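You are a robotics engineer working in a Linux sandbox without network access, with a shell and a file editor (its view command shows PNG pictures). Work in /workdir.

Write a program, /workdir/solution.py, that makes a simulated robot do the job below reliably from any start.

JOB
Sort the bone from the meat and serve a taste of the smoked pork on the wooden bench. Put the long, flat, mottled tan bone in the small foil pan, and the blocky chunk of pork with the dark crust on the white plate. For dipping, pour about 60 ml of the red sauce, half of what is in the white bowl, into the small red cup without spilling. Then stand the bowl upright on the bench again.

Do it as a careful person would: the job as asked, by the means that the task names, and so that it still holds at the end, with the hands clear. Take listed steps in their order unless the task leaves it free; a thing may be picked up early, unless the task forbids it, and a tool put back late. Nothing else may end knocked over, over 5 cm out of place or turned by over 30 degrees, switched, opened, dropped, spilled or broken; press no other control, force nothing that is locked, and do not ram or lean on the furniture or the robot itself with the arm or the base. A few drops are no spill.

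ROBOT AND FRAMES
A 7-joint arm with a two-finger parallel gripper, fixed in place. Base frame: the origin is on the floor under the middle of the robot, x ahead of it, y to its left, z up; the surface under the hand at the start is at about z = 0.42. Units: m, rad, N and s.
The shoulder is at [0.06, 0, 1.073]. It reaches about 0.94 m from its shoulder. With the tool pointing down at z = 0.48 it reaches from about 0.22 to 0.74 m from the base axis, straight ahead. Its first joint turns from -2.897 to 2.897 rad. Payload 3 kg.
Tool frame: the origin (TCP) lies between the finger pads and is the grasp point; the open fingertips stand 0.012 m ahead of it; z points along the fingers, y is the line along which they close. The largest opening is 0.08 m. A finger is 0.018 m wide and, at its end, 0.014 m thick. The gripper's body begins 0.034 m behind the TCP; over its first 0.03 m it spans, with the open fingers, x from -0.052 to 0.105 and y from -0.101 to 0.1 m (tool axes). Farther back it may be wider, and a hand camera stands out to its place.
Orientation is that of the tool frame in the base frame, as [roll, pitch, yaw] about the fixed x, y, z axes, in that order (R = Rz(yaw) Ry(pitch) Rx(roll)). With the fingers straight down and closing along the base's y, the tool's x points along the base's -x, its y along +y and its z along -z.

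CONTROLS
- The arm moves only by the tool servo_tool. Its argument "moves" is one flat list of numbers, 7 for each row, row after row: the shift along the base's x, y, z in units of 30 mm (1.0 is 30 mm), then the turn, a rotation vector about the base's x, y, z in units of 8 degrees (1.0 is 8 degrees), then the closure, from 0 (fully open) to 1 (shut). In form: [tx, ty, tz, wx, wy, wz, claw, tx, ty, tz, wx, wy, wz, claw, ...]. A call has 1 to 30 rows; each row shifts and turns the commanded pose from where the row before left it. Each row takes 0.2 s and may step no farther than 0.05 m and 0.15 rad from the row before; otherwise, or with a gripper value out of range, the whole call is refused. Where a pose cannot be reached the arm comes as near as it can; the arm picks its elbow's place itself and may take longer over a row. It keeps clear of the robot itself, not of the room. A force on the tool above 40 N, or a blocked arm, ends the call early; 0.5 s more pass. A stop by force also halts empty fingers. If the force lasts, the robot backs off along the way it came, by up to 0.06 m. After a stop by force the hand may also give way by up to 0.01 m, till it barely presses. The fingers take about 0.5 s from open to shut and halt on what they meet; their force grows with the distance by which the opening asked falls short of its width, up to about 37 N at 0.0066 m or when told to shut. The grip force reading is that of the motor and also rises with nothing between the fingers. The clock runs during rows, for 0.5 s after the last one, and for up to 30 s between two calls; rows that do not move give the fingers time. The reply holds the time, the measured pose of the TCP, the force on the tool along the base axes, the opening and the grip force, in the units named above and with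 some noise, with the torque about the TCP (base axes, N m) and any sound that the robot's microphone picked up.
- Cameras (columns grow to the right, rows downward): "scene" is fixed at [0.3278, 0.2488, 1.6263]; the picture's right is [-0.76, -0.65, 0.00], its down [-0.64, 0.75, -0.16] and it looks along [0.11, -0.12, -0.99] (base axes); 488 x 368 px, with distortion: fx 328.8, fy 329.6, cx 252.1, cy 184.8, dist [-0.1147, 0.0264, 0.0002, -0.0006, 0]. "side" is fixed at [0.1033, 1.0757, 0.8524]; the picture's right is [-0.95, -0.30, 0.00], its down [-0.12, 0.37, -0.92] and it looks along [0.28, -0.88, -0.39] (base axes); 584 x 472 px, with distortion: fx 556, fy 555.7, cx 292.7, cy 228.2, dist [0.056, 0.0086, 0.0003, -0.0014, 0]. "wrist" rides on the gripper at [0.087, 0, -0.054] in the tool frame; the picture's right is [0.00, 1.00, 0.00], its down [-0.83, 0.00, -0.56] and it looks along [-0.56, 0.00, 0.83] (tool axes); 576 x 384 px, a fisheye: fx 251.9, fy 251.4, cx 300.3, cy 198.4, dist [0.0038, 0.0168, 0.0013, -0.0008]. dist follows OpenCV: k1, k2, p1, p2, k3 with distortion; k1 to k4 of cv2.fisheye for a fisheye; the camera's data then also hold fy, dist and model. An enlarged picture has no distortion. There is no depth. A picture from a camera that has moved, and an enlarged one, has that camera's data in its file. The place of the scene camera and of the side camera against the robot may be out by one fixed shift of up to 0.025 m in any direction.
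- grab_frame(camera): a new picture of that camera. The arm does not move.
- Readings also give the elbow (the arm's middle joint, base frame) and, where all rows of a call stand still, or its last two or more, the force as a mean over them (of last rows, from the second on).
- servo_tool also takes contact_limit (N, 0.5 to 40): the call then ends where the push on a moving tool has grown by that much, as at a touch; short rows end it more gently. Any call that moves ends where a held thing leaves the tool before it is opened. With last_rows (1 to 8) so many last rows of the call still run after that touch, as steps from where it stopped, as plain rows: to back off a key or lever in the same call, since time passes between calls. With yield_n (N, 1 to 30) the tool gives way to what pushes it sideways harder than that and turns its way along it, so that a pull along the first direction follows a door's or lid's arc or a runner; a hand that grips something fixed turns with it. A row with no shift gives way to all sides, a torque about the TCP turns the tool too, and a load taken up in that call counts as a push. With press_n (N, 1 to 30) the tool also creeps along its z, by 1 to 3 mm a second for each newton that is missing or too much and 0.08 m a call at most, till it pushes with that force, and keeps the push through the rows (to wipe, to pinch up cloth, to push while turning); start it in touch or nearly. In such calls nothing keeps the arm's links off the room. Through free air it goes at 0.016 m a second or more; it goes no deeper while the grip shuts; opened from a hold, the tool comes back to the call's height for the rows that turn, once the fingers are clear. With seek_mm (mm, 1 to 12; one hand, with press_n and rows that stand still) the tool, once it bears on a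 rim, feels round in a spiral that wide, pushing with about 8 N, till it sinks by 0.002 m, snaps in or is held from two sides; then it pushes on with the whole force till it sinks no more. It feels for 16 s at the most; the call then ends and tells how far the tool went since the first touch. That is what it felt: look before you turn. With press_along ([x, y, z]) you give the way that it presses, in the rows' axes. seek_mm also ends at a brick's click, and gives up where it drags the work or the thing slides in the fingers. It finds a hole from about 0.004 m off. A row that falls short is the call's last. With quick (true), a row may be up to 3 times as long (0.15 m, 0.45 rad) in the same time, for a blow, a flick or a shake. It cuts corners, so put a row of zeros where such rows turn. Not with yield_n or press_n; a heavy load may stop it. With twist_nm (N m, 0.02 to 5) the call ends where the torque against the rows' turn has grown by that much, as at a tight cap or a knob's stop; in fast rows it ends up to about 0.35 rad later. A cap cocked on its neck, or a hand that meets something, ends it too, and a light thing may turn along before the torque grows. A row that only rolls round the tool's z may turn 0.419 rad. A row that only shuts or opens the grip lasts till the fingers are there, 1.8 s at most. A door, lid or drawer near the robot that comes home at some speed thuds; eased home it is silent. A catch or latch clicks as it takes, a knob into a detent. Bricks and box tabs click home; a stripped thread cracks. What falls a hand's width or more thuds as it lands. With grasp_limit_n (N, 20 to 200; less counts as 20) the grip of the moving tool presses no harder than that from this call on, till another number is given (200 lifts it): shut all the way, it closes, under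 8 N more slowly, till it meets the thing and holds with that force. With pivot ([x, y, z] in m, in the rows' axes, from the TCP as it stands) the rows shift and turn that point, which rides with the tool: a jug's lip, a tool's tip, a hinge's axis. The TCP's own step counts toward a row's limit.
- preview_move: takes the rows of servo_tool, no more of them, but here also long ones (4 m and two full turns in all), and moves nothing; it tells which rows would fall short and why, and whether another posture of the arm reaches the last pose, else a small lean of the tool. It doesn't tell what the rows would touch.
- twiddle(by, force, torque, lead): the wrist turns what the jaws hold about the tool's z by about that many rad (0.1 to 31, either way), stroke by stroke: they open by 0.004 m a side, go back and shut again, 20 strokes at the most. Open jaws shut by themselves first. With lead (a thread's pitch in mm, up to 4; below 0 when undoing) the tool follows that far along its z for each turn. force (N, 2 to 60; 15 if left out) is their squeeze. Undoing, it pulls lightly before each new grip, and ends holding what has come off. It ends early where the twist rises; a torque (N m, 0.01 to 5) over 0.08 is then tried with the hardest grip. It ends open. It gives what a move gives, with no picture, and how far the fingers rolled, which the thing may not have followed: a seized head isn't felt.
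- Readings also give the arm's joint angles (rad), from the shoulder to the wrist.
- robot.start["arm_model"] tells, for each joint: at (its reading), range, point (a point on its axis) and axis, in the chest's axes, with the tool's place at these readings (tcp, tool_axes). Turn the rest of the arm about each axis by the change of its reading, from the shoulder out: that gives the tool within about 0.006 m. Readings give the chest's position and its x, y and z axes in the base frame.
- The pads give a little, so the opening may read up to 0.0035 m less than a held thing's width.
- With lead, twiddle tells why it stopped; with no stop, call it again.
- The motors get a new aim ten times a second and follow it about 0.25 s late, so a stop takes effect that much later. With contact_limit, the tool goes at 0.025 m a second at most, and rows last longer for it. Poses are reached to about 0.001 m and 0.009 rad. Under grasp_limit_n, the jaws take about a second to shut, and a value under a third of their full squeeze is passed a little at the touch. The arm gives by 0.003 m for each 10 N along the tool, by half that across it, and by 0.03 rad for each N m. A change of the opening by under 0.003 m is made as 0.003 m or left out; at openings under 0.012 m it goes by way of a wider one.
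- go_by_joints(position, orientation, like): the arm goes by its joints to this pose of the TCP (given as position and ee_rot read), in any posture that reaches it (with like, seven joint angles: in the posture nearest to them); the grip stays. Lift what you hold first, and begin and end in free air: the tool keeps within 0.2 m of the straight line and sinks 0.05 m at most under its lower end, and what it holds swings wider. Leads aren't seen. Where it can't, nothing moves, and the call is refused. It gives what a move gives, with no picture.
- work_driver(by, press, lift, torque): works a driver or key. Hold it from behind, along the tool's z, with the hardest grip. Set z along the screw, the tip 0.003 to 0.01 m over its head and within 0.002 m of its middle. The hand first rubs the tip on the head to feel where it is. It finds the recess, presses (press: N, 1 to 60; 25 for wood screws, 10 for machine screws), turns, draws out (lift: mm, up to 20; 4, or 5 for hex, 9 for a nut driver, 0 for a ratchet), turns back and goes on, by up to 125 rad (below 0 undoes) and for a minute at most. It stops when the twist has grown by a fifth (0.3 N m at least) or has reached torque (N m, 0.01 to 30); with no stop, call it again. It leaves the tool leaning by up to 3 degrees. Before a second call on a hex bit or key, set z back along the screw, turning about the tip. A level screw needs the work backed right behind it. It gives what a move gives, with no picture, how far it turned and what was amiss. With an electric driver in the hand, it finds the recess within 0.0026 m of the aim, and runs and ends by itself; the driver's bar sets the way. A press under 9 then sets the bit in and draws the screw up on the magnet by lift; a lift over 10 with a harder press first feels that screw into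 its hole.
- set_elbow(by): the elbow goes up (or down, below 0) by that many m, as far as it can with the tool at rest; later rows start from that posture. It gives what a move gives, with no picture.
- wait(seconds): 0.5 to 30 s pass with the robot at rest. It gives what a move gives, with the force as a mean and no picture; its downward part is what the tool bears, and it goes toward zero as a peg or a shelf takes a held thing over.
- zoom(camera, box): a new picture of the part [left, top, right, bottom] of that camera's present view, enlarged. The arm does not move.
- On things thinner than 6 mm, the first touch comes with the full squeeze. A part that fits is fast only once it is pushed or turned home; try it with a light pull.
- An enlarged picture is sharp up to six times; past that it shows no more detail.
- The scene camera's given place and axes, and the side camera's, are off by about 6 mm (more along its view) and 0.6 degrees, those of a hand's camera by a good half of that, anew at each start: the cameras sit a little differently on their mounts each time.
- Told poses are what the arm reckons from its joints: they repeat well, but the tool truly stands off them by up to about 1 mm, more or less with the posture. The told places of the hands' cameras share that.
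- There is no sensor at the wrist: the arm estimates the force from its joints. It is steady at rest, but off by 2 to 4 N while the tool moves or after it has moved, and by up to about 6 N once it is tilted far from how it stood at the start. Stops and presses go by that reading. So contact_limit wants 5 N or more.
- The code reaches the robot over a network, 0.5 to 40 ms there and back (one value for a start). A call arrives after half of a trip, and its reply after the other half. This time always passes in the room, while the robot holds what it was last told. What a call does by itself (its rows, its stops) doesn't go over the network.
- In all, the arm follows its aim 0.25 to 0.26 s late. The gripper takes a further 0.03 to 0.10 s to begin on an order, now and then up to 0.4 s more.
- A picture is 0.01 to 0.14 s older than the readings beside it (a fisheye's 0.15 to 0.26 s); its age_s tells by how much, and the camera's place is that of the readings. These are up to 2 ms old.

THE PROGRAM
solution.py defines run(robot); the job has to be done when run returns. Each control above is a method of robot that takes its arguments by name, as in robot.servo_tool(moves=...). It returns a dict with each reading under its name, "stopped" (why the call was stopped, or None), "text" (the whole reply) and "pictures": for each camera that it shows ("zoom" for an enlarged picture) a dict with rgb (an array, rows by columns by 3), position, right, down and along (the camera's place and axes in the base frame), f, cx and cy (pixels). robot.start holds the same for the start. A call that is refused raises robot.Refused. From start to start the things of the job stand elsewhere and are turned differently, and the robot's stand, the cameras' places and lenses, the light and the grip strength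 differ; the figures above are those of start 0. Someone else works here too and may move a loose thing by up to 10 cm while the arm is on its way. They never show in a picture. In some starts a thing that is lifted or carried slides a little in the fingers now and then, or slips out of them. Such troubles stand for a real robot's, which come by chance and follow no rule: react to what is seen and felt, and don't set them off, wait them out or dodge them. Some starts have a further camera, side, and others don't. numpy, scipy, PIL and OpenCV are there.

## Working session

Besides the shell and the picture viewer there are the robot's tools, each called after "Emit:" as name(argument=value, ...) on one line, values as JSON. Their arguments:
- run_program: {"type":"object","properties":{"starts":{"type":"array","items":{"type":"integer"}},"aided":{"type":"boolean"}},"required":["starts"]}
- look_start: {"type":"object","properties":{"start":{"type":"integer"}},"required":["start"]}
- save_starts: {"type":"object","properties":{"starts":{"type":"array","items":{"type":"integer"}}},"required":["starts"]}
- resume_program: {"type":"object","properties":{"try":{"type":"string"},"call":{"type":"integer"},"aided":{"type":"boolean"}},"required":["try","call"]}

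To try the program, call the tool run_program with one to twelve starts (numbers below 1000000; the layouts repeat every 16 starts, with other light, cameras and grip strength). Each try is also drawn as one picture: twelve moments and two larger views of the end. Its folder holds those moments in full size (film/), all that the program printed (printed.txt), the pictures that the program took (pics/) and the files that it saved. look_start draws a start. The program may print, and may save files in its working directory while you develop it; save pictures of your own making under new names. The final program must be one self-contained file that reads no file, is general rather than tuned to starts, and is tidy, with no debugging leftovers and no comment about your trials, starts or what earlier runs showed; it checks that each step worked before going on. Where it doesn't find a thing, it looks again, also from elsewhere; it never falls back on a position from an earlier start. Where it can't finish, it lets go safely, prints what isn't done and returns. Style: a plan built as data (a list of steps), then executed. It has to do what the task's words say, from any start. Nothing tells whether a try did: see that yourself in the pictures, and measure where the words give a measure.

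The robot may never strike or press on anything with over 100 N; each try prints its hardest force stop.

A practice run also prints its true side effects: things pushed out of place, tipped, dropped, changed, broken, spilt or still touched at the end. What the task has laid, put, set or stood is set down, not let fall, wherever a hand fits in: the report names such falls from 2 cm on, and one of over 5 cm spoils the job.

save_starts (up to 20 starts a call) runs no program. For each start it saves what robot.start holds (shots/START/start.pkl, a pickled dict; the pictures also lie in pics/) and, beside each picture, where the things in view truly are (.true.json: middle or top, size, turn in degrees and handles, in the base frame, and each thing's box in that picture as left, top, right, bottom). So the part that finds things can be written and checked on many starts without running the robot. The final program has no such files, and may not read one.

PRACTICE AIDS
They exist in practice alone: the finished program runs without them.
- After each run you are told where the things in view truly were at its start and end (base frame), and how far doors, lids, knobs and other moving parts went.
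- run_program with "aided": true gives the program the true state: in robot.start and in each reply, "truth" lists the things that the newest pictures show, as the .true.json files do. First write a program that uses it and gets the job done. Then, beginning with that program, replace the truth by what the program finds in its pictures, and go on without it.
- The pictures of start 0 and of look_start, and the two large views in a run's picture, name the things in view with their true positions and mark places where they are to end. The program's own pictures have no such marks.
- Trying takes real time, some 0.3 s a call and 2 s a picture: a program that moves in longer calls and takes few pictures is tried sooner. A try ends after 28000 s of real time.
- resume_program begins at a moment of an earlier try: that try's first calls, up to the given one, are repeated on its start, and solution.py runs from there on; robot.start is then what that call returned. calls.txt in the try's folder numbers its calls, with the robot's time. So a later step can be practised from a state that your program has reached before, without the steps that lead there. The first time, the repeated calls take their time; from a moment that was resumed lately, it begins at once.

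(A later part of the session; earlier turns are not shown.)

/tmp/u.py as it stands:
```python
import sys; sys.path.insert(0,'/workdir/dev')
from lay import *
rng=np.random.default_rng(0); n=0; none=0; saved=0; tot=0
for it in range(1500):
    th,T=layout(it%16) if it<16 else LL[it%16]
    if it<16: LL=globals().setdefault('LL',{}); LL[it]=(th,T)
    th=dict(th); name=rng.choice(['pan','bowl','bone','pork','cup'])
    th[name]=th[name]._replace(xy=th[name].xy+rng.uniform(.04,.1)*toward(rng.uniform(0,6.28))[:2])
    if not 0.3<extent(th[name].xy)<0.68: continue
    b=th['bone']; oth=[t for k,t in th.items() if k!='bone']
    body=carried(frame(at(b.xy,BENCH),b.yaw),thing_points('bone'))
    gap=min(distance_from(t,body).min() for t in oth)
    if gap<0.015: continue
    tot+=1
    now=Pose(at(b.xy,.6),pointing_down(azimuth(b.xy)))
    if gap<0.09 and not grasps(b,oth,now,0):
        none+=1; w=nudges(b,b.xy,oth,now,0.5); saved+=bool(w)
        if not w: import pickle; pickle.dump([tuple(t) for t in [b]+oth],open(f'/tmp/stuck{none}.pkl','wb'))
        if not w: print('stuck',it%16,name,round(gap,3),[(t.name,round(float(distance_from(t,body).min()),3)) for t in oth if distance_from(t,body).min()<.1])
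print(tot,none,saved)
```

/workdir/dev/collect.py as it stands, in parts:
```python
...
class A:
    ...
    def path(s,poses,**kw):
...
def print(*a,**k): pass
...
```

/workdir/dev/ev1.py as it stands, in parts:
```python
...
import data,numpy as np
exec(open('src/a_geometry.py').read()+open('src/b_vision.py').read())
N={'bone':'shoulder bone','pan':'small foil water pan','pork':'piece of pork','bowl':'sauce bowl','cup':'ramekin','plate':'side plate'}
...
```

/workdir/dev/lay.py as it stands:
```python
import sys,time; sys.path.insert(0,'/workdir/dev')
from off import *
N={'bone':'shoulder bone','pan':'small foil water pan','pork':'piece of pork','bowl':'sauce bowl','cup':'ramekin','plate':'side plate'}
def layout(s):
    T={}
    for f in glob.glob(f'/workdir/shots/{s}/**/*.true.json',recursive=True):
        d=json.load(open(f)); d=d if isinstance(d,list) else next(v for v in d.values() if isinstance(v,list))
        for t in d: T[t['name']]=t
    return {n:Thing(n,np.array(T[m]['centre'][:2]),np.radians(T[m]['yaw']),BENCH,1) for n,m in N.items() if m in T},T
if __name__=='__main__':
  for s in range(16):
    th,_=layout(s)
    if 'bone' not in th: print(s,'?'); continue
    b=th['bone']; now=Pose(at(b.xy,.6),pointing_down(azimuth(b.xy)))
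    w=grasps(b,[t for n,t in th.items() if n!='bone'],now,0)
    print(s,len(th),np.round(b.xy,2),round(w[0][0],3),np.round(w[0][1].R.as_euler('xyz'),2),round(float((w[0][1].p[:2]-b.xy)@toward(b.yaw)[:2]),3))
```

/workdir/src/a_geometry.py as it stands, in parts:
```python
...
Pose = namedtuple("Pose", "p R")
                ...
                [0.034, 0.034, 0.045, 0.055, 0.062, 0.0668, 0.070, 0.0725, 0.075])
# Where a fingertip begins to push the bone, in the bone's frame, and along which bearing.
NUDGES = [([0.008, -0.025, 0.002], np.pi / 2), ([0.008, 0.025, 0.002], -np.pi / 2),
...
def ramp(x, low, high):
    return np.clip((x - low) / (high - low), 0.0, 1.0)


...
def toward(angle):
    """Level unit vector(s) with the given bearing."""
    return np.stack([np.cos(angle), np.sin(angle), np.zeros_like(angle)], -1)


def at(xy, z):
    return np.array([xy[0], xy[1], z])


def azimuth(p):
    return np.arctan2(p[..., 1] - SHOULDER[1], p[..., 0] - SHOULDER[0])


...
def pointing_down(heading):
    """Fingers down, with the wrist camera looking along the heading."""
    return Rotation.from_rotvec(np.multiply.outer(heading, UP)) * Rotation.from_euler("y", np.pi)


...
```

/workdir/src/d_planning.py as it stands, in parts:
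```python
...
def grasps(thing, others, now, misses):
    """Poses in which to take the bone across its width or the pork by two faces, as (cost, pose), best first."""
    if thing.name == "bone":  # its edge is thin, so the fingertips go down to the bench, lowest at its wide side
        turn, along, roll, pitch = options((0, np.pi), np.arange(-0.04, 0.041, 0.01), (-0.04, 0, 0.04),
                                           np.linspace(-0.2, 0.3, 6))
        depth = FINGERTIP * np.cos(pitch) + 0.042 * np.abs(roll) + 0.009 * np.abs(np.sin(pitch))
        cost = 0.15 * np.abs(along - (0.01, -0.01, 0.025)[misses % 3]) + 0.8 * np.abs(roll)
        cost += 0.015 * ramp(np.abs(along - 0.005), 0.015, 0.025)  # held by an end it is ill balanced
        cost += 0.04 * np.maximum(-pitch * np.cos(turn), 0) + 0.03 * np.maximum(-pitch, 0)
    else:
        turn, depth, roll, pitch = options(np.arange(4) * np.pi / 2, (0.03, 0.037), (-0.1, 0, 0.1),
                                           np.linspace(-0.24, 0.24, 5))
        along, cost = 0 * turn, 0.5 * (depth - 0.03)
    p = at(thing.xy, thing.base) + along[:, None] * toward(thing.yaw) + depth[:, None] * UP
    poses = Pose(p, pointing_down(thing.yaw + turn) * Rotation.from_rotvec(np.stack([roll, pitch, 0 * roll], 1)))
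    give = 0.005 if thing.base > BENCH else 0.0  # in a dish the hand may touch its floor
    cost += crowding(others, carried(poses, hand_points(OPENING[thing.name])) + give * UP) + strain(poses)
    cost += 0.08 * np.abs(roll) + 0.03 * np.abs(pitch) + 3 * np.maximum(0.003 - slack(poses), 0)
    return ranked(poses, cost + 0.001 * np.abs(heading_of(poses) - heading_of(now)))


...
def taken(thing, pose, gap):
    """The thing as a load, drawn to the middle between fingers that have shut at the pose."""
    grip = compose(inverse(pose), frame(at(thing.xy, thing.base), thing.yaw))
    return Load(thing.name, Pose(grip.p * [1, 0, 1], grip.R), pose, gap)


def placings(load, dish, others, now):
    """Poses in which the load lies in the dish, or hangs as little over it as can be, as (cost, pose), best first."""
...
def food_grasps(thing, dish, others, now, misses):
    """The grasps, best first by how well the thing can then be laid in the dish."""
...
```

```bash
cd /workdir; cat > /tmp/p.py <<'E'
import sys; sys.path.insert(0,'/workdir/dev')
from lay import *
for s in range(16):
    th,_=layout(s); b=th['bone']; now=Pose(at(b.xy,.6),pointing_down(azimuth(b.xy))); oth=[t for n,t in th.items() if n not in('bone','pan')]
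    p=food_grasps(b,th['pan'],oth,now,0)[0]; c=[c for c,q in grasps(b,oth+[th['pan']],now,0) if np.allclose(q.p,p.p) and (q.R*p.R.inv()).magnitude()<1e-6][0]
    pl=placings(taken(b,p,0.045),th['pan'],oth,p)[0]
    print(s,f'{c:.3f}',np.round(p.R.as_euler('xyz'),2),round(float((p.p[:2]-b.xy)@toward(b.yaw)[:2]),3),f'place {pl[0]:.3f} z {pl[1].p[2]:.3f}')
E
python3 /tmp/p.py > /tmp/before.txt; python3 - <<'E'
p='src/d_planning.py'; s=open(p).read()
def rep(a,b):
    global s
    assert s.count(a)==1,a; s=s.replace(a,b)
rep('''(0, np.pi), np.arange(-0.04, 0.041, 0.01), (-0.04, 0, 0.04),
                                           np.linspace(-0.2, 0.3, 6))''','''(0, np.pi), BONE_HOLDS, (-0.04, 0, 0.04), np.linspace(-0.2, 0.3, 6))''')
rep('''(0.01, -0.01, 0.025)[misses % 3]) + 0.8 * np.abs(roll)
        cost += 0.015 * ramp(np.abs(along - 0.005), 0.015, 0.025)  # held by an end it is ill balanced
''','''(0.0, -0.02, 0.01)[misses % 3]) + 0.8 * np.abs(roll)
        cost += 0.015 * ramp(along, -0.02, -0.03)  # held by its end it is ill balanced
''')
open(p,'w').write(s)
p='src/a_geometry.py'; s=open(p).read()
rep('''# Where a fingertip begins''','''BONE_HOLDS = np.linspace(-0.04, 0.01, 6)  # where to take it along its length; the wide half gives too little hold
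# Where a fingertip begins''')
open(p,'w').write(s)
E
python3 /tmp/p.py > /tmp/after.txt; paste /tmp/before.txt /tmp/after.txt | column -t -s$'\t'; timeout 400 python3 /tmp/u.py
```

```text
stuck 10 bowl 0.018 [('pan', 0.056), ('bowl', 0.018)]
stuck 8 bone 0.023 [('pan', 0.038), ('bowl', 0.023)]
stuck 10 bone 0.015 [('pan', 0.065), ('bowl', 0.015)]
stuck 3 bowl 0.023 [('pan', 0.053), ('bowl', 0.023)]
stuck 3 bowl 0.029 [('pan', 0.053), ('bowl', 0.029)]
stuck 9 bowl 0.015 [('pan', 0.078), ('bowl', 0.015)]
stuck 9 bone 0.019 [('pan', 0.077), ('bowl', 0.019)]
stuck 3 bowl 0.019 [('pan', 0.053), ('bowl', 0.019)]
1179 56 48bash: column: command not found
```

```bash
cd /workdir; ls; ls dev src; paste /tmp/before.txt /tmp/after.txt; cat dev/build.sh; cat /tmp/p.py
```

```text
dev
pics
runs
shots
solution.py
src
start0
view
dev:
base.py
build.sh
cam.py
collect.py
cyc.py
data.py
ev1.py
ev10.py
ev11.py
ev12.py
ev13.py
ev14.py
ev2.py
ev3.py
ev3b.py
ev4.py
ev5.py
ev6.py
ev7.py
ev8.py
ev9.py
exp_along.py
exp_body.py
exp_crowd.py
exp_cycle.py
exp_drag.py
exp_flip.py
exp_grip.py
exp_j.py
exp_lean.py
exp_pour.py
exp_prev.py
exp_rel.py
exp_replay.py
exp_slide.py
fk.py
grips.py
held.py
j6.py
lay.py
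lev.py
lg.py
mont.py
moves.py
off.py
ov.py
porkcol.py
porkev.py
porkev2.py
porkset.py
slide.sh
slides.py
slips.py
solution_v1.py
solution_v2.py
solution_v3.py
sum.sh
tail.py
unw.py

src:
a_geometry.py
b_vision.py
c_arm.py
d_planning.py
e_steps.py
0 0.009 [-3.14  0.   -3.11] 0.0 place 0.021 z 0.448	0 0.011 [-3.14 -0.1  -3.11] -0.02 place 0.016 z 0.445
1 0.008 [-3.14  0.   -1.06] 0.01 place 0.018 z 0.445	1 0.008 [-3.14  0.   -1.06] 0.0 place 0.017 z 0.444
2 0.006 [3.14 0.   3.14] 0.02 place 0.020 z 0.446	2 0.008 [3.14 0.   3.14] 0.0 place 0.017 z 0.445
3 0.026 [-3.14  0.   -2.88] -0.04 place 0.042 z 0.450	3 0.024 [-3.14  0.   -2.88] -0.04 place 0.042 z 0.450
4 0.098 [-3.1   0.   -2.44] 0.0 place 0.049 z 0.460	4 0.100 [-3.1   0.   -2.44] -0.02 place 0.045 z 0.457
5 0.103 [ 3.1  -0.2   1.63] -0.04 place 0.045 z 0.451	5 0.101 [ 3.1  -0.2   1.63] -0.04 place 0.045 z 0.451
6 0.010 [ 3.14 -0.2   3.14] 0.02 place 0.039 z 0.454	6 0.006 [3.14 0.   3.14] -0.02 place 0.043 z 0.452
7 0.004 [-3.14  0.   -2.48] -0.01 place 0.056 z 0.455	7 0.003 [-3.14  0.   -2.48] -0.01 place 0.056 z 0.455
8 0.074 [3.14 0.2  3.07] -0.04 place 0.036 z 0.452	8 0.073 [3.14 0.2  3.07] -0.04 place 0.036 z 0.452
9 0.098 [-3.14  0.   -2.91] -0.04 place 0.029 z 0.448	9 0.096 [-3.14  0.   -2.91] -0.04 place 0.029 z 0.448
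10 0.033 [3.14 0.   2.36] 0.02 place 0.027 z 0.447	10 0.035 [3.14 0.   2.36] -0.02 place 0.024 z 0.448
11 0.013 [-3.14  0.   -3.05] 0.01 place 0.015 z 0.444	11 0.006 [-3.14  0.   -3.05] 0.0 place 0.022 z 0.449
12 0.023 [-3.14 -0.3  -0.99] 0.01 place 0.021 z 0.449	12 0.025 [-3.14 -0.3  -0.99] 0.01 place 0.021 z 0.449
13 0.087 [-3.1  -0.2  -1.73] -0.04 place 0.029 z 0.451	13 0.086 [-3.1  -0.2  -1.73] -0.04 place 0.029 z 0.451
14 0.004 [3.14 0.   3.14] 0.02 place 0.032 z 0.448	14 0.006 [3.14 0.   3.14] -0.02 place 0.027 z 0.448
15 0.006 [-3.14  0.    2.58] 0.01 place 0.020 z 0.446	15 0.007 [-3.14  0.    2.58] -0.02 place 0.019 z 0.443
#!/bin/bash
cd /workdir
python3 - "$@" <<'P'
import sys,glob
parts=[open(f).read().strip('\n') for f in sorted(glob.glob('src/*.py'))]
s='\n\n\n'.join(parts)+'\n'
for extra in sys.argv[1:]: s+=open(f'dev/{extra}.py').read()
compile(s,'solution.py','exec'); open('solution.py','w').write(s); print(len(s.splitlines()),'lines')
P
import sys; sys.path.insert(0,'/workdir/dev')
from lay import *
for s in range(16):
    th,_=layout(s); b=th['bone']; now=Pose(at(b.xy,.6),pointing_down(azimuth(b.xy))); oth=[t for n,t in th.items() if n not in('bone','pan')]
    p=food_grasps(b,th['pan'],oth,now,0)[0]; c=[c for c,q in grasps(b,oth+[th['pan']],now,0) if np.allclose(q.p,p.p) and (q.R*p.R.inv()).magnitude()<1e-6][0]
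    pl=placings(taken(b,p,0.045),th['pan'],oth,p)[0]
    print(s,f'{c:.3f}',np.round(p.R.as_euler('xyz'),2),round(float((p.p[:2]-b.xy)@toward(b.yaw)[:2]),3),f'place {pl[0]:.3f} z {pl[1].p[2]:.3f}')
```

```bash
cd /workdir; wc -l src/*.py; cat src/d_planning.py
```

```text
  222 src/a_geometry.py
  272 src/b_vision.py
   99 src/c_arm.py
  235 src/d_planning.py
  577 src/e_steps.py
 1405 total
# ---------------------------------------------------------------- choosing poses

def slack(pose):
    """Roughly the reach that is left at a low pose, where the shoulder's joint limit holds the elbow up."""
    elbow = SHOULDER + 0.299 * toward(azimuth(pose.p)) - 0.131 * UP
    along = pose.R.apply(UP)
    arm = elbow - pose.p + HAND * along
    height = (arm * along).sum(-1)
    return 0.388 - np.hypot(height, np.sqrt((arm * arm).sum(-1) - height ** 2) - WRIST)


def wrist_room(pose):
    """How far the arm's wrist stays from the robot's stand."""
    flange = backed(pose, HAND).p
    wrist = flange - WRIST * toward(azimuth(flange))
    return np.linalg.norm(np.maximum(np.abs(wrist) - STAND, 0), axis=-1)


def wrist_bend(pose):
    """How far the hand is bent back from the forearm, in the arm's plane. Its joint ends at about 0.58."""
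    along, flange = pose.R.apply(UP), backed(pose, HAND).p
    lean = np.arctan2((along * toward(azimuth(flange))).sum(-1), -along[..., 2])
    out, down = extent(flange) - WRIST * np.cos(lean), SHOULDER[2] - flange[..., 2] + WRIST * np.sin(lean)
    span = np.hypot(out, down)
    corner = np.arccos(np.clip((span ** 2 + FOREARM ** 2 - UPPER_ARM ** 2) / (2 * span * FOREARM), -1, 1))
    return lean + corner + FOREARM_KINK - np.arctan2(out, down)


def strain(pose):
    """A cost for a wrist that is turned far round, bent far back or drawn close to the stand."""
    twist = np.abs(heading_of(pose) - azimuth(pose.p))
    return (np.interp(twist, [0, 1.75, 2.5, np.pi], [0, 0.0035, 0.01, 0.2])
            + np.interp(wrist_bend(pose), [0.42, 0.52, 0.62, 0.8], [0.0, 0.006, 0.04, 0.4])
            + np.interp(wrist_room(pose), [0.05, 0.09, 0.11, 0.14], [0.3, 0.03, 0.004, 0.0]))


def hand_points(opening):
    """Points on the underside of the fingers, the hand's body and its camera."""
    slabs = [([-0.03, -0.101], [0.03, 0.101], -0.034), ([-0.052, -0.025], [0.105, 0.025], -0.034)]
    slabs += [(low[:2], high[:2], high[2]) for low, high in hand_boxes(opening)[1:]]
    return np.array([(x, y, z) for low, high, z in slabs
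                     for x, y in product(*(np.linspace(a, b, int((b - a) / 0.022) + 2) for a, b in zip(low, high)))])


def thing_points(name):
    """Points on the underside of a thing, in its own frame."""
    if name == "bowl":
        return np.concatenate([circle(Rim(z * UP, UP), r, np.linspace(0, 2 * np.pi, 24, endpoint=False))
                               for z, r in zip(*BOWL_OUTSIDE)])
    along = np.linspace(-1, 1, 5) * (0.064 if name == "bone" else 0.025)
    return np.array([(u, side * (bone_width(u) / 2 - 0.003 if name == "bone" else 0.025), 0.0)
                     for u in along for side in (-1, 1)])


def crowding(things, points):
    """A cost that grows as the points come near the things; it is prohibitive where they meet."""
    cost = 0.0
    for margin, price in ((0.0, 1.0), (0.004, 0.03), (0.008, 0.015), (0.012, 0.008), (0.018, 0.004), (0.026, 0.002)):
        top = surface(things, points, margin)
        cost = cost + price * ((top > BENCH) & (points[..., 2] < top + 0.001 + 0.3 * margin)).any(-1)
    return cost


def lift_needed(things, points, margin):
    return (surface(things, points, margin) - points[..., 2]).max(-1)


def ranked(poses, cost):
    """The cheapest of the poses as (cost, pose), best first."""
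    return [(cost[k], Pose(poses.p[k], poses.R[int(k)])) for k in np.argsort(cost)[:30] if cost[k] < 0.5]


def cheapest_first(entries):
    return [entry[1:] for entry in sorted(entries, key=lambda entry: entry[0]) if entry[0] < 0.5]


def options(*choices):
    return np.array(list(product(*choices))).T


def hover(pose, lowest):
    """The pose, raised until the point that hangs the given way under the TCP clears everything."""
    return raised(pose, max(OVERHEAD + lowest, pose.p[2] + 0.03))


def grasps(thing, others, now, misses):
    """Poses in which to take the bone across its width or the pork by two faces, as (cost, pose), best first."""
    if thing.name == "bone":  # its edge is thin, so the fingertips go down to the bench, lowest at its wide side
        turn, along, roll, pitch = options((0, np.pi), BONE_HOLDS, (-0.04, 0, 0.04), np.linspace(-0.2, 0.3, 6))
        depth = FINGERTIP * np.cos(pitch) + 0.042 * np.abs(roll) + 0.009 * np.abs(np.sin(pitch))
        cost = 0.15 * np.abs(along - (0.0, -0.02, 0.01)[misses % 3]) + 0.8 * np.abs(roll)
        cost += 0.015 * ramp(along, -0.02, -0.03)  # held by its end it is ill balanced
        cost += 0.04 * np.maximum(-pitch * np.cos(turn), 0) + 0.03 * np.maximum(-pitch, 0)
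    else:
        turn, depth, roll, pitch = options(np.arange(4) * np.pi / 2, (0.03, 0.037), (-0.1, 0, 0.1),
                                           np.linspace(-0.24, 0.24, 5))
        along, cost = 0 * turn, 0.5 * (depth - 0.03)
    p = at(thing.xy, thing.base) + along[:, None] * toward(thing.yaw) + depth[:, None] * UP
    poses = Pose(p, pointing_down(thing.yaw + turn) * Rotation.from_rotvec(np.stack([roll, pitch, 0 * roll], 1)))
    give = 0.005 if thing.base > BENCH else 0.0  # in a dish the hand may touch its floor
    cost += crowding(others, carried(poses, hand_points(OPENING[thing.name])) + give * UP) + strain(poses)
    cost += 0.08 * np.abs(roll) + 0.03 * np.abs(pitch) + 3 * np.maximum(0.003 - slack(poses), 0)
    return ranked(poses, cost + 0.001 * np.abs(heading_of(poses) - heading_of(now)))


def grasp_cost(thing, others, now):
    return min([cost for cost, _ in grasps(thing, others, now, 0)], default=1.0)


def taken(thing, pose, gap):
    """The thing as a load, drawn to the middle between fingers that have shut at the pose."""
    grip = compose(inverse(pose), frame(at(thing.xy, thing.base), thing.yaw))
    return Load(thing.name, Pose(grip.p * [1, 0, 1], grip.R), pose, gap)


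def placings(load, dish, others, now):
    """Poses in which the load lies in the dish, or hangs as little over it as can be, as (cost, pose), best first."""
    shifts = np.arange(-0.04, 0.041, 0.01)
    turn, x, y, lean = options(np.radians(np.arange(-140, 141, 10 if load.name == "bone" else 35)), shifts, shifts,
                               (0, 0.08, 0.16) if load.name == "bone" else (0, 0.05))
    outward = azimuth(dish.xy)
    yaw = outward + turn - heading_of(inverse(load.grip))
    lying = frame(at(dish.xy, BENCH) + np.stack([x, y, 0 * x], 1), yaw)
    lying = Pose(lying.p, tipped(outward, -lean) * lying.R)
    poses, body = compose(lying, inverse(load.grip)), carried(lying, thing_points(load.name))
    hand = carried(poses, hand_points(load.gap + RELEASE))
    rests = lift_needed([dish], body, 0.0)
    lift = np.max([rests, lift_needed([dish] + others, hand, 0.005) + 0.003, -slack(poses) / 0.72], 0)
    cost = lift + np.interp(lift - rests, [0.012, 0.017, 0.05], [0.0, 0.005, 0.14]) + lift_needed([dish], body, 0.005)
    cost += 0.08 * np.hypot(x, y) + 0.02 * lean + strain(poses) + 0.001 * np.abs(heading_of(poses) - heading_of(now))
    return ranked(Pose(poses.p + lift[:, None] * UP, poses.R), cost)


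def food_grasps(thing, dish, others, now, misses):
    """The grasps, best first by how well the thing can then be laid in the dish."""
    found = []
    for cost, pose in grasps(thing, others + [dish], now, misses):
        ways = placings(taken(thing, pose, 0.045), dish, others, pose)
        found.append((cost + (ways[0][0] if ways else 0.3), pose))
    return [pose for pose, in cheapest_first(found)]


def astray(things, start, points):
    """How far the points lie outside the part of the bench that is spanned by the things and a starting place."""
    ring = toward(np.linspace(0, 2 * np.pi, 12, endpoint=False))[:, :2]
    patches = [thing.xy + RADIUS.get(thing.name, 0.07) * ring for thing in things] + [start[:2] + 0.05 * ring]
    sides = ConvexHull(np.concatenate(patches)).equations
    return (points[..., :2] @ sides[:, :2].T + sides[:, 2]).max(-1)


def nudges(bone, origin, others, now, to_beat):
    """Ways to push the bone with shut fingers to where a grasp costs less, as (first pose, last pose), best first."""
    turn, aside, lean = options(np.radians(np.arange(0, 360, 30)), np.radians([-90, -45, 0, 45, 90]), (0, 0.22, 0.45))
    corners = options((-0.009, 0.009), (-0.014, 0.014), [0.0]).T  # of the two fingertips together
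    lying = frame(at(bone.xy, bone.base), bone.yaw)
    body = carried(lying, thing_points("bone")) + 0.01 * UP
    found = []
    for (spot, bearing), length in product(NUDGES, (0.02, 0.035, 0.055, 0.08)):
        along = toward(bone.yaw + bearing)
        grasp = grasp_cost(bone._replace(xy=bone.xy + length * along[:2]), others, now)
        if grasp >= to_beat or lift_needed(others, np.vstack([body + length / 2 * along, body + length * along]), 0.002) > 0:
            continue
        R = tipped(bone.yaw + bearing + aside, lean) * pointing_down(bone.yaw + bearing + turn)
        edges = carried(Pose(np.zeros(3), R), corners)
        tips = carried(lying, np.array([spot])) - np.outer((edges @ along).max(1), along) + np.outer((edges @ UP).max(1), UP)
        first, shift = backed(Pose(tips, R), FINGERTIP), (length + 0.004) * along
        hand = carried(first, hand_points(0.0))
        cost = crowding(others, np.hstack([hand, hand + shift / 2, hand + shift])) + (lift_needed([bone], hand, 0.0) > 0)
        cost += grasp + strain(first) + 3 * np.maximum(-slack(first), 0)
        cost += 0.15 * length + lean * (0.03 + 0.04 * np.abs(aside))
        cost += 0.18 * abs(np.cos(bearing)) + 0.03 * np.abs(np.sin(2 * turn))  # pushed by an end or a corner it may veer
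        cost += np.interp(astray(others, origin, lying.p + length * along), [-0.05, -0.01, 0.015], [0.0, 0.02, 0.5])
        found += [(total, pose, Pose(pose.p + shift, pose.R)) for total, pose in ranked(first, cost)[:3]]
    return cheapest_first(found)


def detour(start, goal, things):
    """Poses on the way, set aside so that a load that slips would land among the things and not in the sauce."""
    marks = [blend(start, goal, share) for share in np.linspace(0, 1, 5)]
    sideways = np.cross(UP, goal.p - start.p)
    if np.linalg.norm(sideways) < 0.1:
        return []
    offsets = options([0.0], *[np.arange(-0.2, 0.201, 0.025)] * 3, [0.0]).T
    corners = np.array([mark.p for mark in marks]) + offsets[..., None] * sideways / np.linalg.norm(sideways)
    legs = np.diff(corners, axis=1)
    points = corners[:, :-1, None] + np.linspace(0.05, 0.95, 10)[:, None] * legs[:, :, None]
    outside = astray(things, start.p, points)
    risk = ramp(outside, -0.05, 0.0) + 5 * np.maximum(outside, 0) + 3 * ramp(np.abs(extent(points) - 0.5), 0.2, 0.23)
    risk += sum(ramp(distance_from(thing, points), 0.055, 0.015) for thing in things if thing.name in BRIM)
    best = np.argmin((np.linalg.norm(legs, axis=-1) * (0.1 + risk.mean(-1))).sum(-1))
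    return [Pose(corners[best, k], marks[k].R) for k in (1, 2, 3)]


def bowl_grip(side):
    """The bowl's pose in the tool frame when its wall is pinched across from the pouring lip, which lies along its x."""
    R = tipped(0.0, -BOWL_FLARE) * pointing_down(side * np.pi / 2)
    return inverse(Pose(np.array([0.0015 - RADIUS["bowl"], 0.0, HEIGHT["bowl"]]) + PINCH * R.apply(UP), R))


def pouring(grip, cup, bearing, tilt):
    """The tool's pose for the bowl tilted toward the bearing, with its lip as low over the cup as it safely goes."""
    R = tipped(bearing, tilt) * frame(0, bearing).R
    lip = at(cup.xy, cup.base + HEIGHT["cup"]) - 0.012 * toward(bearing)
    bowl = Pose(lip - R.apply([RADIUS["bowl"], 0.0, HEIGHT["bowl"]]), R)
    lift = lift_needed([cup], carried(bowl, thing_points("bowl")), 0.008) + 0.008
    return compose(Pose(bowl.p + lift * UP, R), inverse(grip))


def bearings(grip, place):
    """Bearings of the bowl's lip for which the hand faces more or less away from the robot."""
    return azimuth(place) - heading_of(inverse(grip)) + np.radians(np.arange(-100, 101, 10))


def pour_ways(grip, cup, others):
    """Bearings to pour along, as (cost, bearing), best first."""
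    ways = []
    for bearing in bearings(grip, cup.xy):
        poses = [pouring(grip, cup, bearing, np.radians(tilt)) for tilt in (0, 22, 35, 50)]
        points = np.concatenate([carried(compose(pose, grip), thing_points("bowl")) for pose in poses])
        ways.append((crowding(others, points) + max(strain(pose) for pose in poses), bearing))
    return sorted(way for way in ways if way[0] < 0.5)


def bowl_grasps(bowl, cup, others, now):
    """Poses in which to pinch the bowl's wall, best first."""
    found = []
    for grip in (bowl_grip(1), bowl_grip(-1)):
        ways = pour_ways(grip, cup, others)
        for bearing in bearings(grip, bowl.xy) if ways else ():
            pose = compose(frame(at(bowl.xy, bowl.base), bearing), inverse(grip))
            cost = crowding(others + [cup], carried(pose, hand_points(OPENING["bowl"]))) + strain(pose) + ways[0][0]
            found.append((cost + 0.001 * abs(heading_of(pose) - heading_of(now)), pose, grip))
    return cheapest_first(found)
```

```bash
cd /workdir; cat src/e_steps.py
```

```text
# ---------------------------------------------------------------- looking

class Job:
    """What the robot knows of the bench, and what it holds."""

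    def __init__(self, robot):
        self.robot, self.arm = robot, Arm(robot)
        self.things, self.load = {}, None
        self.origins = {}  # where each thing was first seen
        self.white, self.mount = bench_colour([robot.start["pictures"]["wrist"]]), np.zeros(3)
        self.misses, self.alarms = 0, Counter()  # grasps that failed; how often each thing seemed to have moved
        self.fill = None  # ml in the bowl at first
        self.tilted, self.served = 0.0, 0.0  # the bowl's greatest tilt so far, and the ml in the cup
        self.failed = []  # the parts of the job that are not done

    def others(self, *names):
        """The things on the bench but for those named and the one that is held."""
        held = self.load.name if self.load else None
        return [thing for name, thing in self.things.items() if name not in names and name != held]

    def held_rim(self):
        bowl = compose(self.arm.pose, self.load.grip)
        return Rim(bowl.p + bowl.R.apply(HEIGHT["bowl"] * UP), bowl.R.apply(UP))

    def view(self, picture):
        boxes, bowl = list(hand_boxes(self.arm.gap)), None
        if self.load and self.load.name == "bowl":
            bowl = self.held_rim()
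        elif self.load:
            points = thing_points(self.load.name)
            for piece in (points[k:k + 4] for k in range(0, len(points) - 2, 2)):
                corners = carried(self.load.grip, np.concatenate([piece, piece + HEIGHT[self.load.name] * UP]))
                boxes.append((corners.min(0) - 0.003, corners.max(0) + 0.003))
        return View(picture, self.white, self.mount, self.arm.pose, boxes, bowl)

    def glance(self):
        return self.view(self.robot.grab_frame(camera="wrist")["pictures"]["wrist"])

    def close_up(self, view, name):
        """An enlarged picture of a vessel, from where the view was taken."""
        ring = circle(rim_of(self.things[name]), RADIUS[name] + 0.02, np.linspace(0, 2 * np.pi, 24))
        column, row, _ = view.project(ring)
        rows, columns = view.data["rgb"].shape[:2]
        box = np.clip([column.min(), row.min(), column.max(), row.max()], 0, [columns, rows] * 2)
        return self.view(self.robot.zoom(camera="wrist", box=[int(edge) for edge in box])["pictures"]["zoom"])

    def note(self, thing):
        """Takes a sighting if it is a sure one, or a fair one that confirms the last, and tells whether it was."""
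        confirms = thing.name in self.things and unmoved(self.things[thing.name], thing, 0.006)
        if thing.score < SURE[thing.name] * (0.5 if confirms else 1.0):
            return False
        dishes = [dish for dish in self.others(thing.name) if dish.name in HOLLOW and thing.name in DISH]
        self.things[thing.name] = thing._replace(base=float(surface(dishes, at(thing.xy, BENCH), 0.0)))
        self.origins.setdefault(thing.name, thing.xy)
        return True

    def spot(self, name, view, reach=0.12):
        known = self.things[name]
        return self.note(locate(name, [view], known.xy, (reach, reach), known.base))


def survey(job, *names):
    """Searches the whole bench for the things, from ever more places."""
    missing, views = list(names or SURE), []
    job.arm.move(raised(job.arm.pose, max(job.arm.pose.p[2], 0.6)))
    for sweep in SWEEPS:
        for degrees, radius, z in sweep:
            job.arm.move(Pose(polar(np.radians(degrees), radius, z), pointing_down(np.radians(degrees))))
            views.append(job.glance())
        if not job.things:
            job.white = bench_colour([view.data for view in views])
        for view in views:
            view.white = job.white
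        missing = [name for name in missing if not job.note(locate(name, views[-len(sweep):], (0.45, 0.0), (0.4, 0.7)))]
        if not missing:
            return
    raise Trouble("not found: " + ", ".join(missing))


def vantage(job, name, turn=0.0, z=0.61):
    """A pose from which the wrist camera has the thing in full view, and which keeps a held bowl upright."""
    place = job.things[name].xy
    R = pointing_down(azimuth(place) + turn)
    if job.load and job.load.name == "bowl":
        grip = inverse(job.load.grip)
        R = frame(0, azimuth(place) + turn - heading_of(grip)).R * grip.R
    poses = [Pose(polar(azimuth(place), np.clip(extent(place), least, 0.68), z), R) for least in (0.33, 0.355, 0.38)]
    return next((pose for pose in poses if wrist_bend(pose) < 0.52), poses[-1])


def look(job, name, turn=0.0):
    """Looks at a thing from above, following it if it has moved. Gives the view, or None if it isn't there."""
    for _ in range(3):
        before, now = job.things[name], job.arm.pose
        job.arm.move(raised(now, max(now.p[2], 0.56)), vantage(job, name, turn))
        view = job.glance()
        if not job.spot(name, view):
            break
        if np.linalg.norm(job.things[name].xy - before.xy) < 0.03:
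            return view
    return None


def inspect(job, name):
    """Looks for a thing from several sides and, with an empty hand, all over the bench. Gives the view."""
    now = job.arm.pose
    first = np.clip(heading_of(now) - azimuth(now.p), -1.0, 1.0) if job.load else 0.0
    for turn in (first, first + 0.7, first - 0.7):
        if name not in job.things or turn < first and not job.load:
            survey(job, name)
        view = look(job, name, turn)
        if view:
            return view
    raise Trouble(f"the {name} is not to be seen")


def look_around(job, name, reach):
    """Looks at a thing and at all that stands within the reach of its middle."""
    inspect(job, name)
    neighbours = [thing.name for thing in job.others(name) if distance_from(thing, job.things[name].xy) < reach]
    for neighbour in neighbours:
        look(job, neighbour)


def measure_rim(job, name, view):
    """A vessel's rim in an enlarged picture, with that picture; no rim where it doesn't fit well."""
    close = job.close_up(view, name)
    fit, rim = fit_rim(close, name, rim_of(job.things[name]), [0.003, 0.003, 0.005])
    return (rim if fit > 0.45 else None), close


def calibrate(job):
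    """Finds how the wrist camera sits on its mount, from where the cup's rim appears as the hand turns."""
    for _ in range(2):
        inspect(job, "cup")
        equations, centres = [], []
        for turn, z in ((0.0, 0.61), (-0.9, 0.58), (0.9, 0.58)):
            job.arm.move(vantage(job, "cup", turn, z))
            view = job.glance()
            rim = measure_rim(job, "cup", view)[0] if job.spot("cup", view, 0.02) else None
            if rim is not None:
                equations.append(np.hstack([-view.axes, np.eye(3)[:, :2]]))
                centres.append(rim.centre - rim_of(job.things["cup"]).centre * UP)
        if len(centres) == 3:
            equations, centres = np.vstack(equations), np.concatenate(centres)
            solution = np.linalg.lstsq(equations, centres, rcond=None)[0]
            if np.abs(equations @ solution - centres).max() < 0.003 and np.linalg.norm(solution[:3]) < 0.02:
                job.mount = solution[:3]
                return


def sauce_seen(job, name):
    """The ml in the bowl or the cup as it stands on the bench; None if no level shows from any side."""
    view = inspect(job, name)
    for turn in (0.9, -0.9, None):
        rim, close = measure_rim(job, name, view) if view else (None, None)
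        ml = sauce_in(close, name, rim) if rim else None
        if ml is not None or turn is None:
            return ml
        view = look(job, name, turn)


def unmoved(before, after, tolerance):
    period = {"bone": 2 * np.pi, "pan": np.pi, "pork": np.pi / 2}.get(before.name, 1e-9)
    return np.linalg.norm(after.xy - before.xy) < tolerance and abs(wrap(after.yaw - before.yaw, period)) < 25 * tolerance


def elsewhere(known, seen, view, tolerance, margin):
    """Whether a sighting is at another place than the known one, and fits the view better than that by the margin."""
    here = search(known.name, [view], known.xy, (tolerance / 2,) * 2, 0.002, [known.yaw], known.base)
    return not unmoved(known, seen, tolerance) and seen.score > margin * here.score


def approach(job, name, plan):
    """Goes to wait over a thing until two looks show it where it was planned for. The plan gives (way there, ...)."""
    hidden = False  # it stands where it did, but doesn't show from the waiting place
    for attempt in range(6):
        planned, chosen = job.things[name], plan()
        job.arm.move(*chosen[0])
        for reach in (0.12, 0.03):
            view = job.glance()
            if not job.spot(name, view, reach) and not hidden:
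                inspect(job, name)
                hidden = unmoved(planned, job.things[name], 0.006)
                break
            if elsewhere(planned, job.things[name], view, 0.004, 1.15 + 0.15 * attempt):
                break
        else:
            job.things[name] = planned
            return chosen[1:]
    raise Trouble(f"the {name} is not where it was at each look")


# ---------------------------------------------------------------- handling

def way_to(job, pose):
    """Up, across and down to a pose; food is carried round the bowl and the cup."""
    now = job.arm.pose
    way = [raised(now, pose.p[2])] if now.p[2] < pose.p[2] - 0.004 else []
    if job.load:
        way += detour(way[0] if way else now, pose, job.others())
    return way + [pose]


def first_in_reach(job, choices, what):
    """The first of the choices (way there, poses that follow, ...) that the arm can go through."""
    for way, after, *rest in choices:
        if job.arm.reaches(way + after):
            return (way, *after, *rest)
    raise Trouble(f"no way to {what} is clear and in reach")


def has_moved(job, name):
    """Whether the thing shows clearly better at another place than its known one; each alarm makes the test milder."""
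    known, view = job.things[name], job.glance()
    seen = locate(name, [view], known.xy, (0.1, 0.1), known.base)
    seen = seen._replace(score=seen.score / 1.5 ** job.alarms[name])
    moved = elsewhere(known, seen, view, 0.012, 1.4) and job.note(seen)
    job.alarms[name] += moved
    return moved


def seize(job, name, grasp, widths):
    """Goes down to the grasp and shuts the fingers, if the thing is still there."""
    arm, start, opening = job.arm, job.arm.pose, job.arm.gap
    try:
        met = arm.touch(backed(grasp, 0.003), 8)
        if met or has_moved(job, name):
            raise Trouble(f"the hand met something on its way to the {name}" if met else f"the {name} has moved")
        arm.touch(grasp, 5, 0.0007)
        height = arm.pose.p[2]
        arm.fingers(0.0, 8)
        if not widths[0] < arm.gap < widths[1] or arm.pose.p[2] > height + 0.005:
            arm.fingers(opening)
            raise Trouble(f"the fingers did not close on the {name}")
    except Trouble:
        job.misses += 1
        arm.move(start)
        raise


def still_held(job):
    if job.arm.gap < SHUT:
        name, job.load, job.misses = job.load.name, None, job.misses + 1
        job.things[name] = job.things[name]._replace(xy=job.arm.pose.p[:2], base=BENCH)
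        raise Trouble(f"the {name} slipped out of the fingers")


def make_room(job):
    """Pushes the bone into the open if the fingers find no room round it, or little room and a grasp has failed."""
    arm = job.arm
    ways = grasps(job.things["bone"], job.others("bone"), arm.pose, 0)
    to_beat = ways[0][0] - 0.04 if ways else 0.5

    def pushes():
        return nudges(job.things["bone"], job.origins["bone"], job.others("bone"), arm.pose, to_beat)

    def plan():
        choices = ((way_to(job, hover(first, FINGERTIP)), [first, last]) for first, last in pushes())
        return first_in_reach(job, choices, "push the bone into the open")

    if ways and not (job.misses and pushes()):
        return
    first, last = approach(job, "bone", plan)
    arm.fingers(0.0)
    if not arm.touch(first, 8):
        arm.touch(last, 8)
    arm.move(hover(arm.pose, FINGERTIP))
    arm.fingers(OPEN)
    look_around(job, "bone", 0.125)


def pick_up(job, name):
    arm, dish = job.arm, DISH[name]
    look_around(job, name, 0.125)
    if name == "bone":
        make_room(job)

    def plan():
        poses = food_grasps(job.things[name], job.things[dish], job.others(name, dish), arm.pose, job.misses)
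        return first_in_reach(job, ((way_to(job, hover(pose, FINGERTIP)), [pose]) for pose in poses), f"take the {name}")

    grasp, = approach(job, name, plan)
    arm.fingers(OPENING[name], 1)
    seize(job, name, grasp, (0.018, 0.066))
    job.load, arm.pace = taken(job.things[name], arm.pose, arm.gap), STEADY
    arm.move(hover(arm.pose, job.load.grip.p[2]))
    still_held(job)


def release(job):
    """Opens the fingers a little, eases them back and opens them wider, so that they take nothing along."""
    arm, pose = job.arm, job.arm.pose
    arm.fingers(arm.gap + RELEASE, 6)
    job.load, arm.pace = None, GENTLE
    arm.move(backed(pose, 0.022))
    arm.fingers(arm.gap + 2 * RELEASE)
    arm.pace = BRISK
    arm.move(backed(pose, 0.032), backed(pose, max(OVERHEAD + 0.02 - pose.p[2], 0.05)))


def lower(job, pose, beyond):
    """Lowers the load until it rests, a little beyond the pose if need be and possible. Gives the height left over."""
    deeper = raised(pose, pose.p[2] - beyond)
    job.arm.touch(deeper if job.arm.reaches([deeper]) else pose, 6)
    still_held(job)
    return job.arm.pose.p[2] - pose.p[2]


def put_down(job, name):
    arm, load, dish = job.arm, job.load, DISH[name]

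    def lookout(pose):
        """Where the dish's end under the camera shows past the load."""
        p = at(job.things[dish].xy, hover(pose, load.grip.p[2]).p[2] + 0.012) - 0.03 * toward(heading_of(pose))
        return Pose(polar(azimuth(p), min(extent(p), 0.67), p[2]), pose.R)

    def plan():
        still_held(job)
        poses = placings(load, job.things[dish], job.others(dish), arm.pose)
        return first_in_reach(job, ((way_to(job, lookout(pose)), [pose]) for _, pose in poses), f"put the {name} down")

    for _ in range(4):
        pose, = approach(job, dish, plan)
        above = hover(pose, load.grip.p[2])
        arm.move(above)
        if not has_moved(job, dish) and lower(job, pose, 0.003) < 0.018:
            lying = compose(arm.pose, load.grip)
            release(job)
            job.note(job.things[name]._replace(xy=lying.p[:2]))
            return
        arm.move(above)
    raise Trouble(f"the way into the {dish} is not clear")


def lies_in_dish(job, name):
    dish = DISH[name]
    view = inspect(job, dish)
    if not job.spot(name, view):
        inspect(job, name)
    if distance_from(job.things[dish], job.things[name].xy) > -0.035:
        raise Trouble(f"the {name} lies beside the middle of the {dish}")


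def feel_bowl(job):
    """Measures how the bowl sits in the fingers, and gives the view that was taken for it."""
    still_held(job)
    view, tool = job.glance(), job.arm.pose
    bare = View(view.data, job.white, job.mount, tool, hand_boxes(job.arm.gap))
    fit, rim = 0.0, job.held_rim()
    for width in (0.6, 2.5, 5.0, 9.0, 3.5):
        trial = fit_rim(bare, "bowl", rim, width * PLAY[0], width * PLAY[1], tool)
        if trial[0] > max(fit, 0.42):
            fit, rim = trial
    lip = rim.centre - tool.p
    lip -= (lip @ rim.axis) * rim.axis
    lip /= np.linalg.norm(lip)
    R = Rotation.from_matrix(np.stack([lip, np.cross(rim.axis, lip), rim.axis], 1))
    job.load = job.load._replace(grip=compose(inverse(tool), Pose(section(rim, "bowl", 0.0).centre, R)))
    return job.view(view.data)


def upright(job, foot, bearing=None):
    """The tool's pose for the held bowl upright on a point, with its lip toward the bearing or as it is now."""
    lip = compose(job.arm.pose, job.load.grip).R.apply([1.0, 0.0, 0.0])
    return compose(frame(foot, np.arctan2(lip[1], lip[0]) if bearing is None else bearing), inverse(job.load.grip))


def take_bowl(job):
    arm = job.arm
    look_around(job, "cup", 0.17)
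    if job.fill is None:
        job.fill = sauce_seen(job, "bowl") or 2 * MEASURE
    else:
        inspect(job, "bowl")
    arm.fingers(OPENING["bowl"], 1)

    def plan():
        ways = bowl_grasps(job.things["bowl"], job.things["cup"], job.others("bowl", "cup"), arm.pose)
        choices = ((way_to(job, backed(pose, 0.052)), [pose], grip) for pose, grip in ways)
        return first_in_reach(job, choices, "take the bowl")

    grasp, grip = approach(job, "bowl", plan)
    seize(job, "bowl", grasp, (SHUT, 0.012))
    job.load, arm.pace = Load("bowl", grip, arm.pose, arm.gap), GENTLE
    foot = at(job.things["bowl"].xy, BENCH + 0.025)
    arm.move(upright(job, foot))
    feel_bowl(job)
    arm.move(level_overhead(job))


def firmly_held(job):
    """Like feel_bowl, but the fingers must still cover enough of the bowl's wall."""
    view, grip = feel_bowl(job), job.load.grip
    if FINGERTIP - carried(grip, np.array([[-RADIUS["bowl"], 0.0, HEIGHT["bowl"]]]))[0, 2] < HOLD:
        raise Trouble("the bowl is sliding out of the fingers")
    return view


def lacking(job):
    """The ml still to be served of the measure asked for, which is to be half of the bowl."""
    return (MEASURE + job.fill / 2) / 2 - job.served


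def read_cup(job):
    """Looks at the cup and reads its level, as far as that agrees with the bowl's tilt."""
    expected = job.fill - bowl_keeps(job.tilted)
    if expected <= 0:
        inspect(job, "cup")
        return
    seen = sauce_seen(job, "cup")
    job.served = expected if seen is None else float(np.clip(seen, expected - 25, expected + 25))


def cup_under_lip(job, view):
    """Whether the cup's rim shows past the bowl where it should; each false alarm makes the test milder."""
    rim = rim_of(job.things["cup"])
    fit, seen = fit_rim(view, "cup", rim, [0.002, 0.002, 0.0])
    miss = np.linalg.norm(seen.centre[:2] - rim.centre[:2])
    return fit > 0.38 - 0.12 * job.alarms["cup"] and miss < 0.01 + 0.005 * job.alarms["cup"]


def tip(job, left, goal):
    """Drains the bowl from the ml left in it to the goal and tilts it back. Tells whether the cup stayed under its lip."""
    arm, first, last = job.arm, tilt_keeping(left) - TILT_STEP, tilt_keeping(goal)
    safe = tilt_keeping(job.fill) - np.radians(8)

    def pose(bearing, tilt):
        return pouring(job.load.grip, job.things["cup"], bearing, tilt)

    def choices():
        for _, bearing in pour_ways(job.load.grip, job.things["cup"], job.others("cup")):
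            foot = compose(pose(bearing, safe), job.load.grip).p
            way = [level_overhead(job), upright(job, at(foot, OVERHEAD), bearing)]
            yield way, [pose(bearing, safe), pose(bearing, last + 0.05)], bearing

    firmly_held(job)
    way, *_, bearing = first_in_reach(job, choices(), "pour")
    arm.move(*way)
    try:
        for tilt in (safe, first):
            firmly_held(job)
            arm.move(pose(bearing, tilt))
        for tilt in [*np.linspace(first, last, int((last - first) / TILT_STEP) + 2)[1:], last]:
            if not cup_under_lip(job, firmly_held(job)):
                return False
            arm.move(pose(bearing, tilt))
        arm.rest(DRAIN)
        return True
    finally:
        if job.load:
            job.tilted = max(job.tilted, np.arccos(job.held_rim().axis[2]))
            arm.move(pose(bearing, safe))
            arm.move(level_overhead(job))


def pour(job):
    """Pours in rounds, each for most of what the cup still lacks, and looks at the cup between them."""
    read_cup(job)
    left = job.fill - job.served
    for _ in range(7):
        if lacking(job) < 4:
            return
        cup, before = job.things["cup"], job.served
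        goal = left - min(2 + lacking(job), 11 + 0.5 * lacking(job))
        stayed = tip(job, left, goal)
        read_cup(job)
        left = goal if stayed else left - (job.served - before)
        job.alarms["cup"] += not stayed and unmoved(cup, job.things["cup"], 0.005)
    raise Trouble("too little sauce comes out")


def level_overhead(job):
    """The tool's pose for the held bowl upright and clear of everything, over where it is now."""
    foot = compose(job.arm.pose, job.load.grip).p
    return upright(job, at(foot, max(foot[2], OVERHEAD)))


def stand_bowl(job):
    """Stands the bowl where it was taken from, or on the nearest free spot."""
    arm, home = job.arm, job.things["bowl"]
    arm.move(level_overhead(job))
    x, y = options(*[np.arange(-0.12, 0.121, 0.02)] * 2)
    feet = at(home.xy, BENCH) + np.stack([x, y, 0 * x], 1)
    cost = crowding(job.others(), feet[:, None] + thing_points("bowl")) + 0.5 * np.hypot(x, y)
    turn = heading_of(job.load.home) - heading_of(inverse(job.load.grip))
    for _ in range(4):
        foot = feet[np.argmin(cost)]
        cost += np.linalg.norm(feet - foot, axis=1) < 0.035
        arm.move(upright(job, at(foot, OVERHEAD), turn))
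        feel_bowl(job)
        arm.move(upright(job, at(foot, OVERHEAD)))
        if lower(job, upright(job, foot), 0.006) < 0.007:
            job.things["bowl"] = home._replace(xy=foot[:2])
            release(job)
            return
        arm.move(level_overhead(job))
    raise Trouble("the bowl finds no free spot")


def sauce_served(job):
    """Checks that the bowl stands upright on the bench, that the cup holds its measure and that no sauce is missing."""
    left = sauce_seen(job, "bowl")
    if left is None:
        raise Trouble("the bowl is not seen to stand with sauce in it")
    read_cup(job)
    print(f"About {job.served:.0f} ml of sauce are in the cup and {left:.0f} ml in the bowl.")
    if lacking(job) > LEEWAY:
        raise Trouble("the cup holds too little")
    if lacking(job) < -LEEWAY:
        job.failed.append("pour no more than the measure")
    if job.fill - job.served - left > UNSEEN:
        job.failed.append("pour without spilling")


def clear_away(job):
    pose = job.arm.pose
    job.arm.move(raised(pose, max(pose.p[2], 0.7)))


def put_back(job):
    """Sets down what is held, where it was taken from; straight down if it has hardly been lifted."""
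    still_held(job)
    home, gone = job.load.home, job.arm.pose.p - job.load.home.p
    if np.linalg.norm(gone[:2]) > 0.015 or gone[2] > 0.075:
        if job.load.name == "bowl":
            stand_bowl(job)
            return
        job.arm.move(*way_to(job, hover(home, job.load.grip.p[2])))
    lower(job, home, 0.002)
    release(job)


def let_go(job):
    job.arm.rest(1.5)  # fingers that have lost their load take this long to shut
    for _ in range(TRIES):
        if not job.load:
            job.arm.pace = BRISK
            return
        try:
            put_back(job)
        except (Trouble, job.robot.Refused) as trouble:
            print(f"While letting go: {trouble}.")


# ---------------------------------------------------------------- the plan

PLAN = [
    ("find the things", [(survey,), (calibrate,)]),
    ("put the bone in the foil pan", [(pick_up, "bone"), (put_down, "bone"), (lies_in_dish, "bone")]),
    ("put the pork on the plate", [(pick_up, "pork"), (put_down, "pork"), (lies_in_dish, "pork")]),
    ("pour the sauce and stand the bowl", [(take_bowl,), (pour,), (stand_bowl,), (sauce_served,)]),
    ("take the hand clear", [(clear_away,)]),
]


def carry_out(job, title, actions):
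    """Tries a step until its checks pass, letting go after each trouble, and tells whether they did."""
    for _ in range(TRIES):
        if job.load:
            break
        try:
            for action, *arguments in actions:
                action(job, *arguments)
            return True
        except (Trouble, job.robot.Refused) as trouble:
            print(f"Trying to {title}: {trouble}.")
            let_go(job)
    return False


def run(robot):
    job = Job(robot)
    for title, actions in PLAN:
        if not carry_out(job, title, actions):
            job.failed.append(title)
    print("Not done: " + "; ".join(job.failed) + "." if job.failed else "The job is done.")
```

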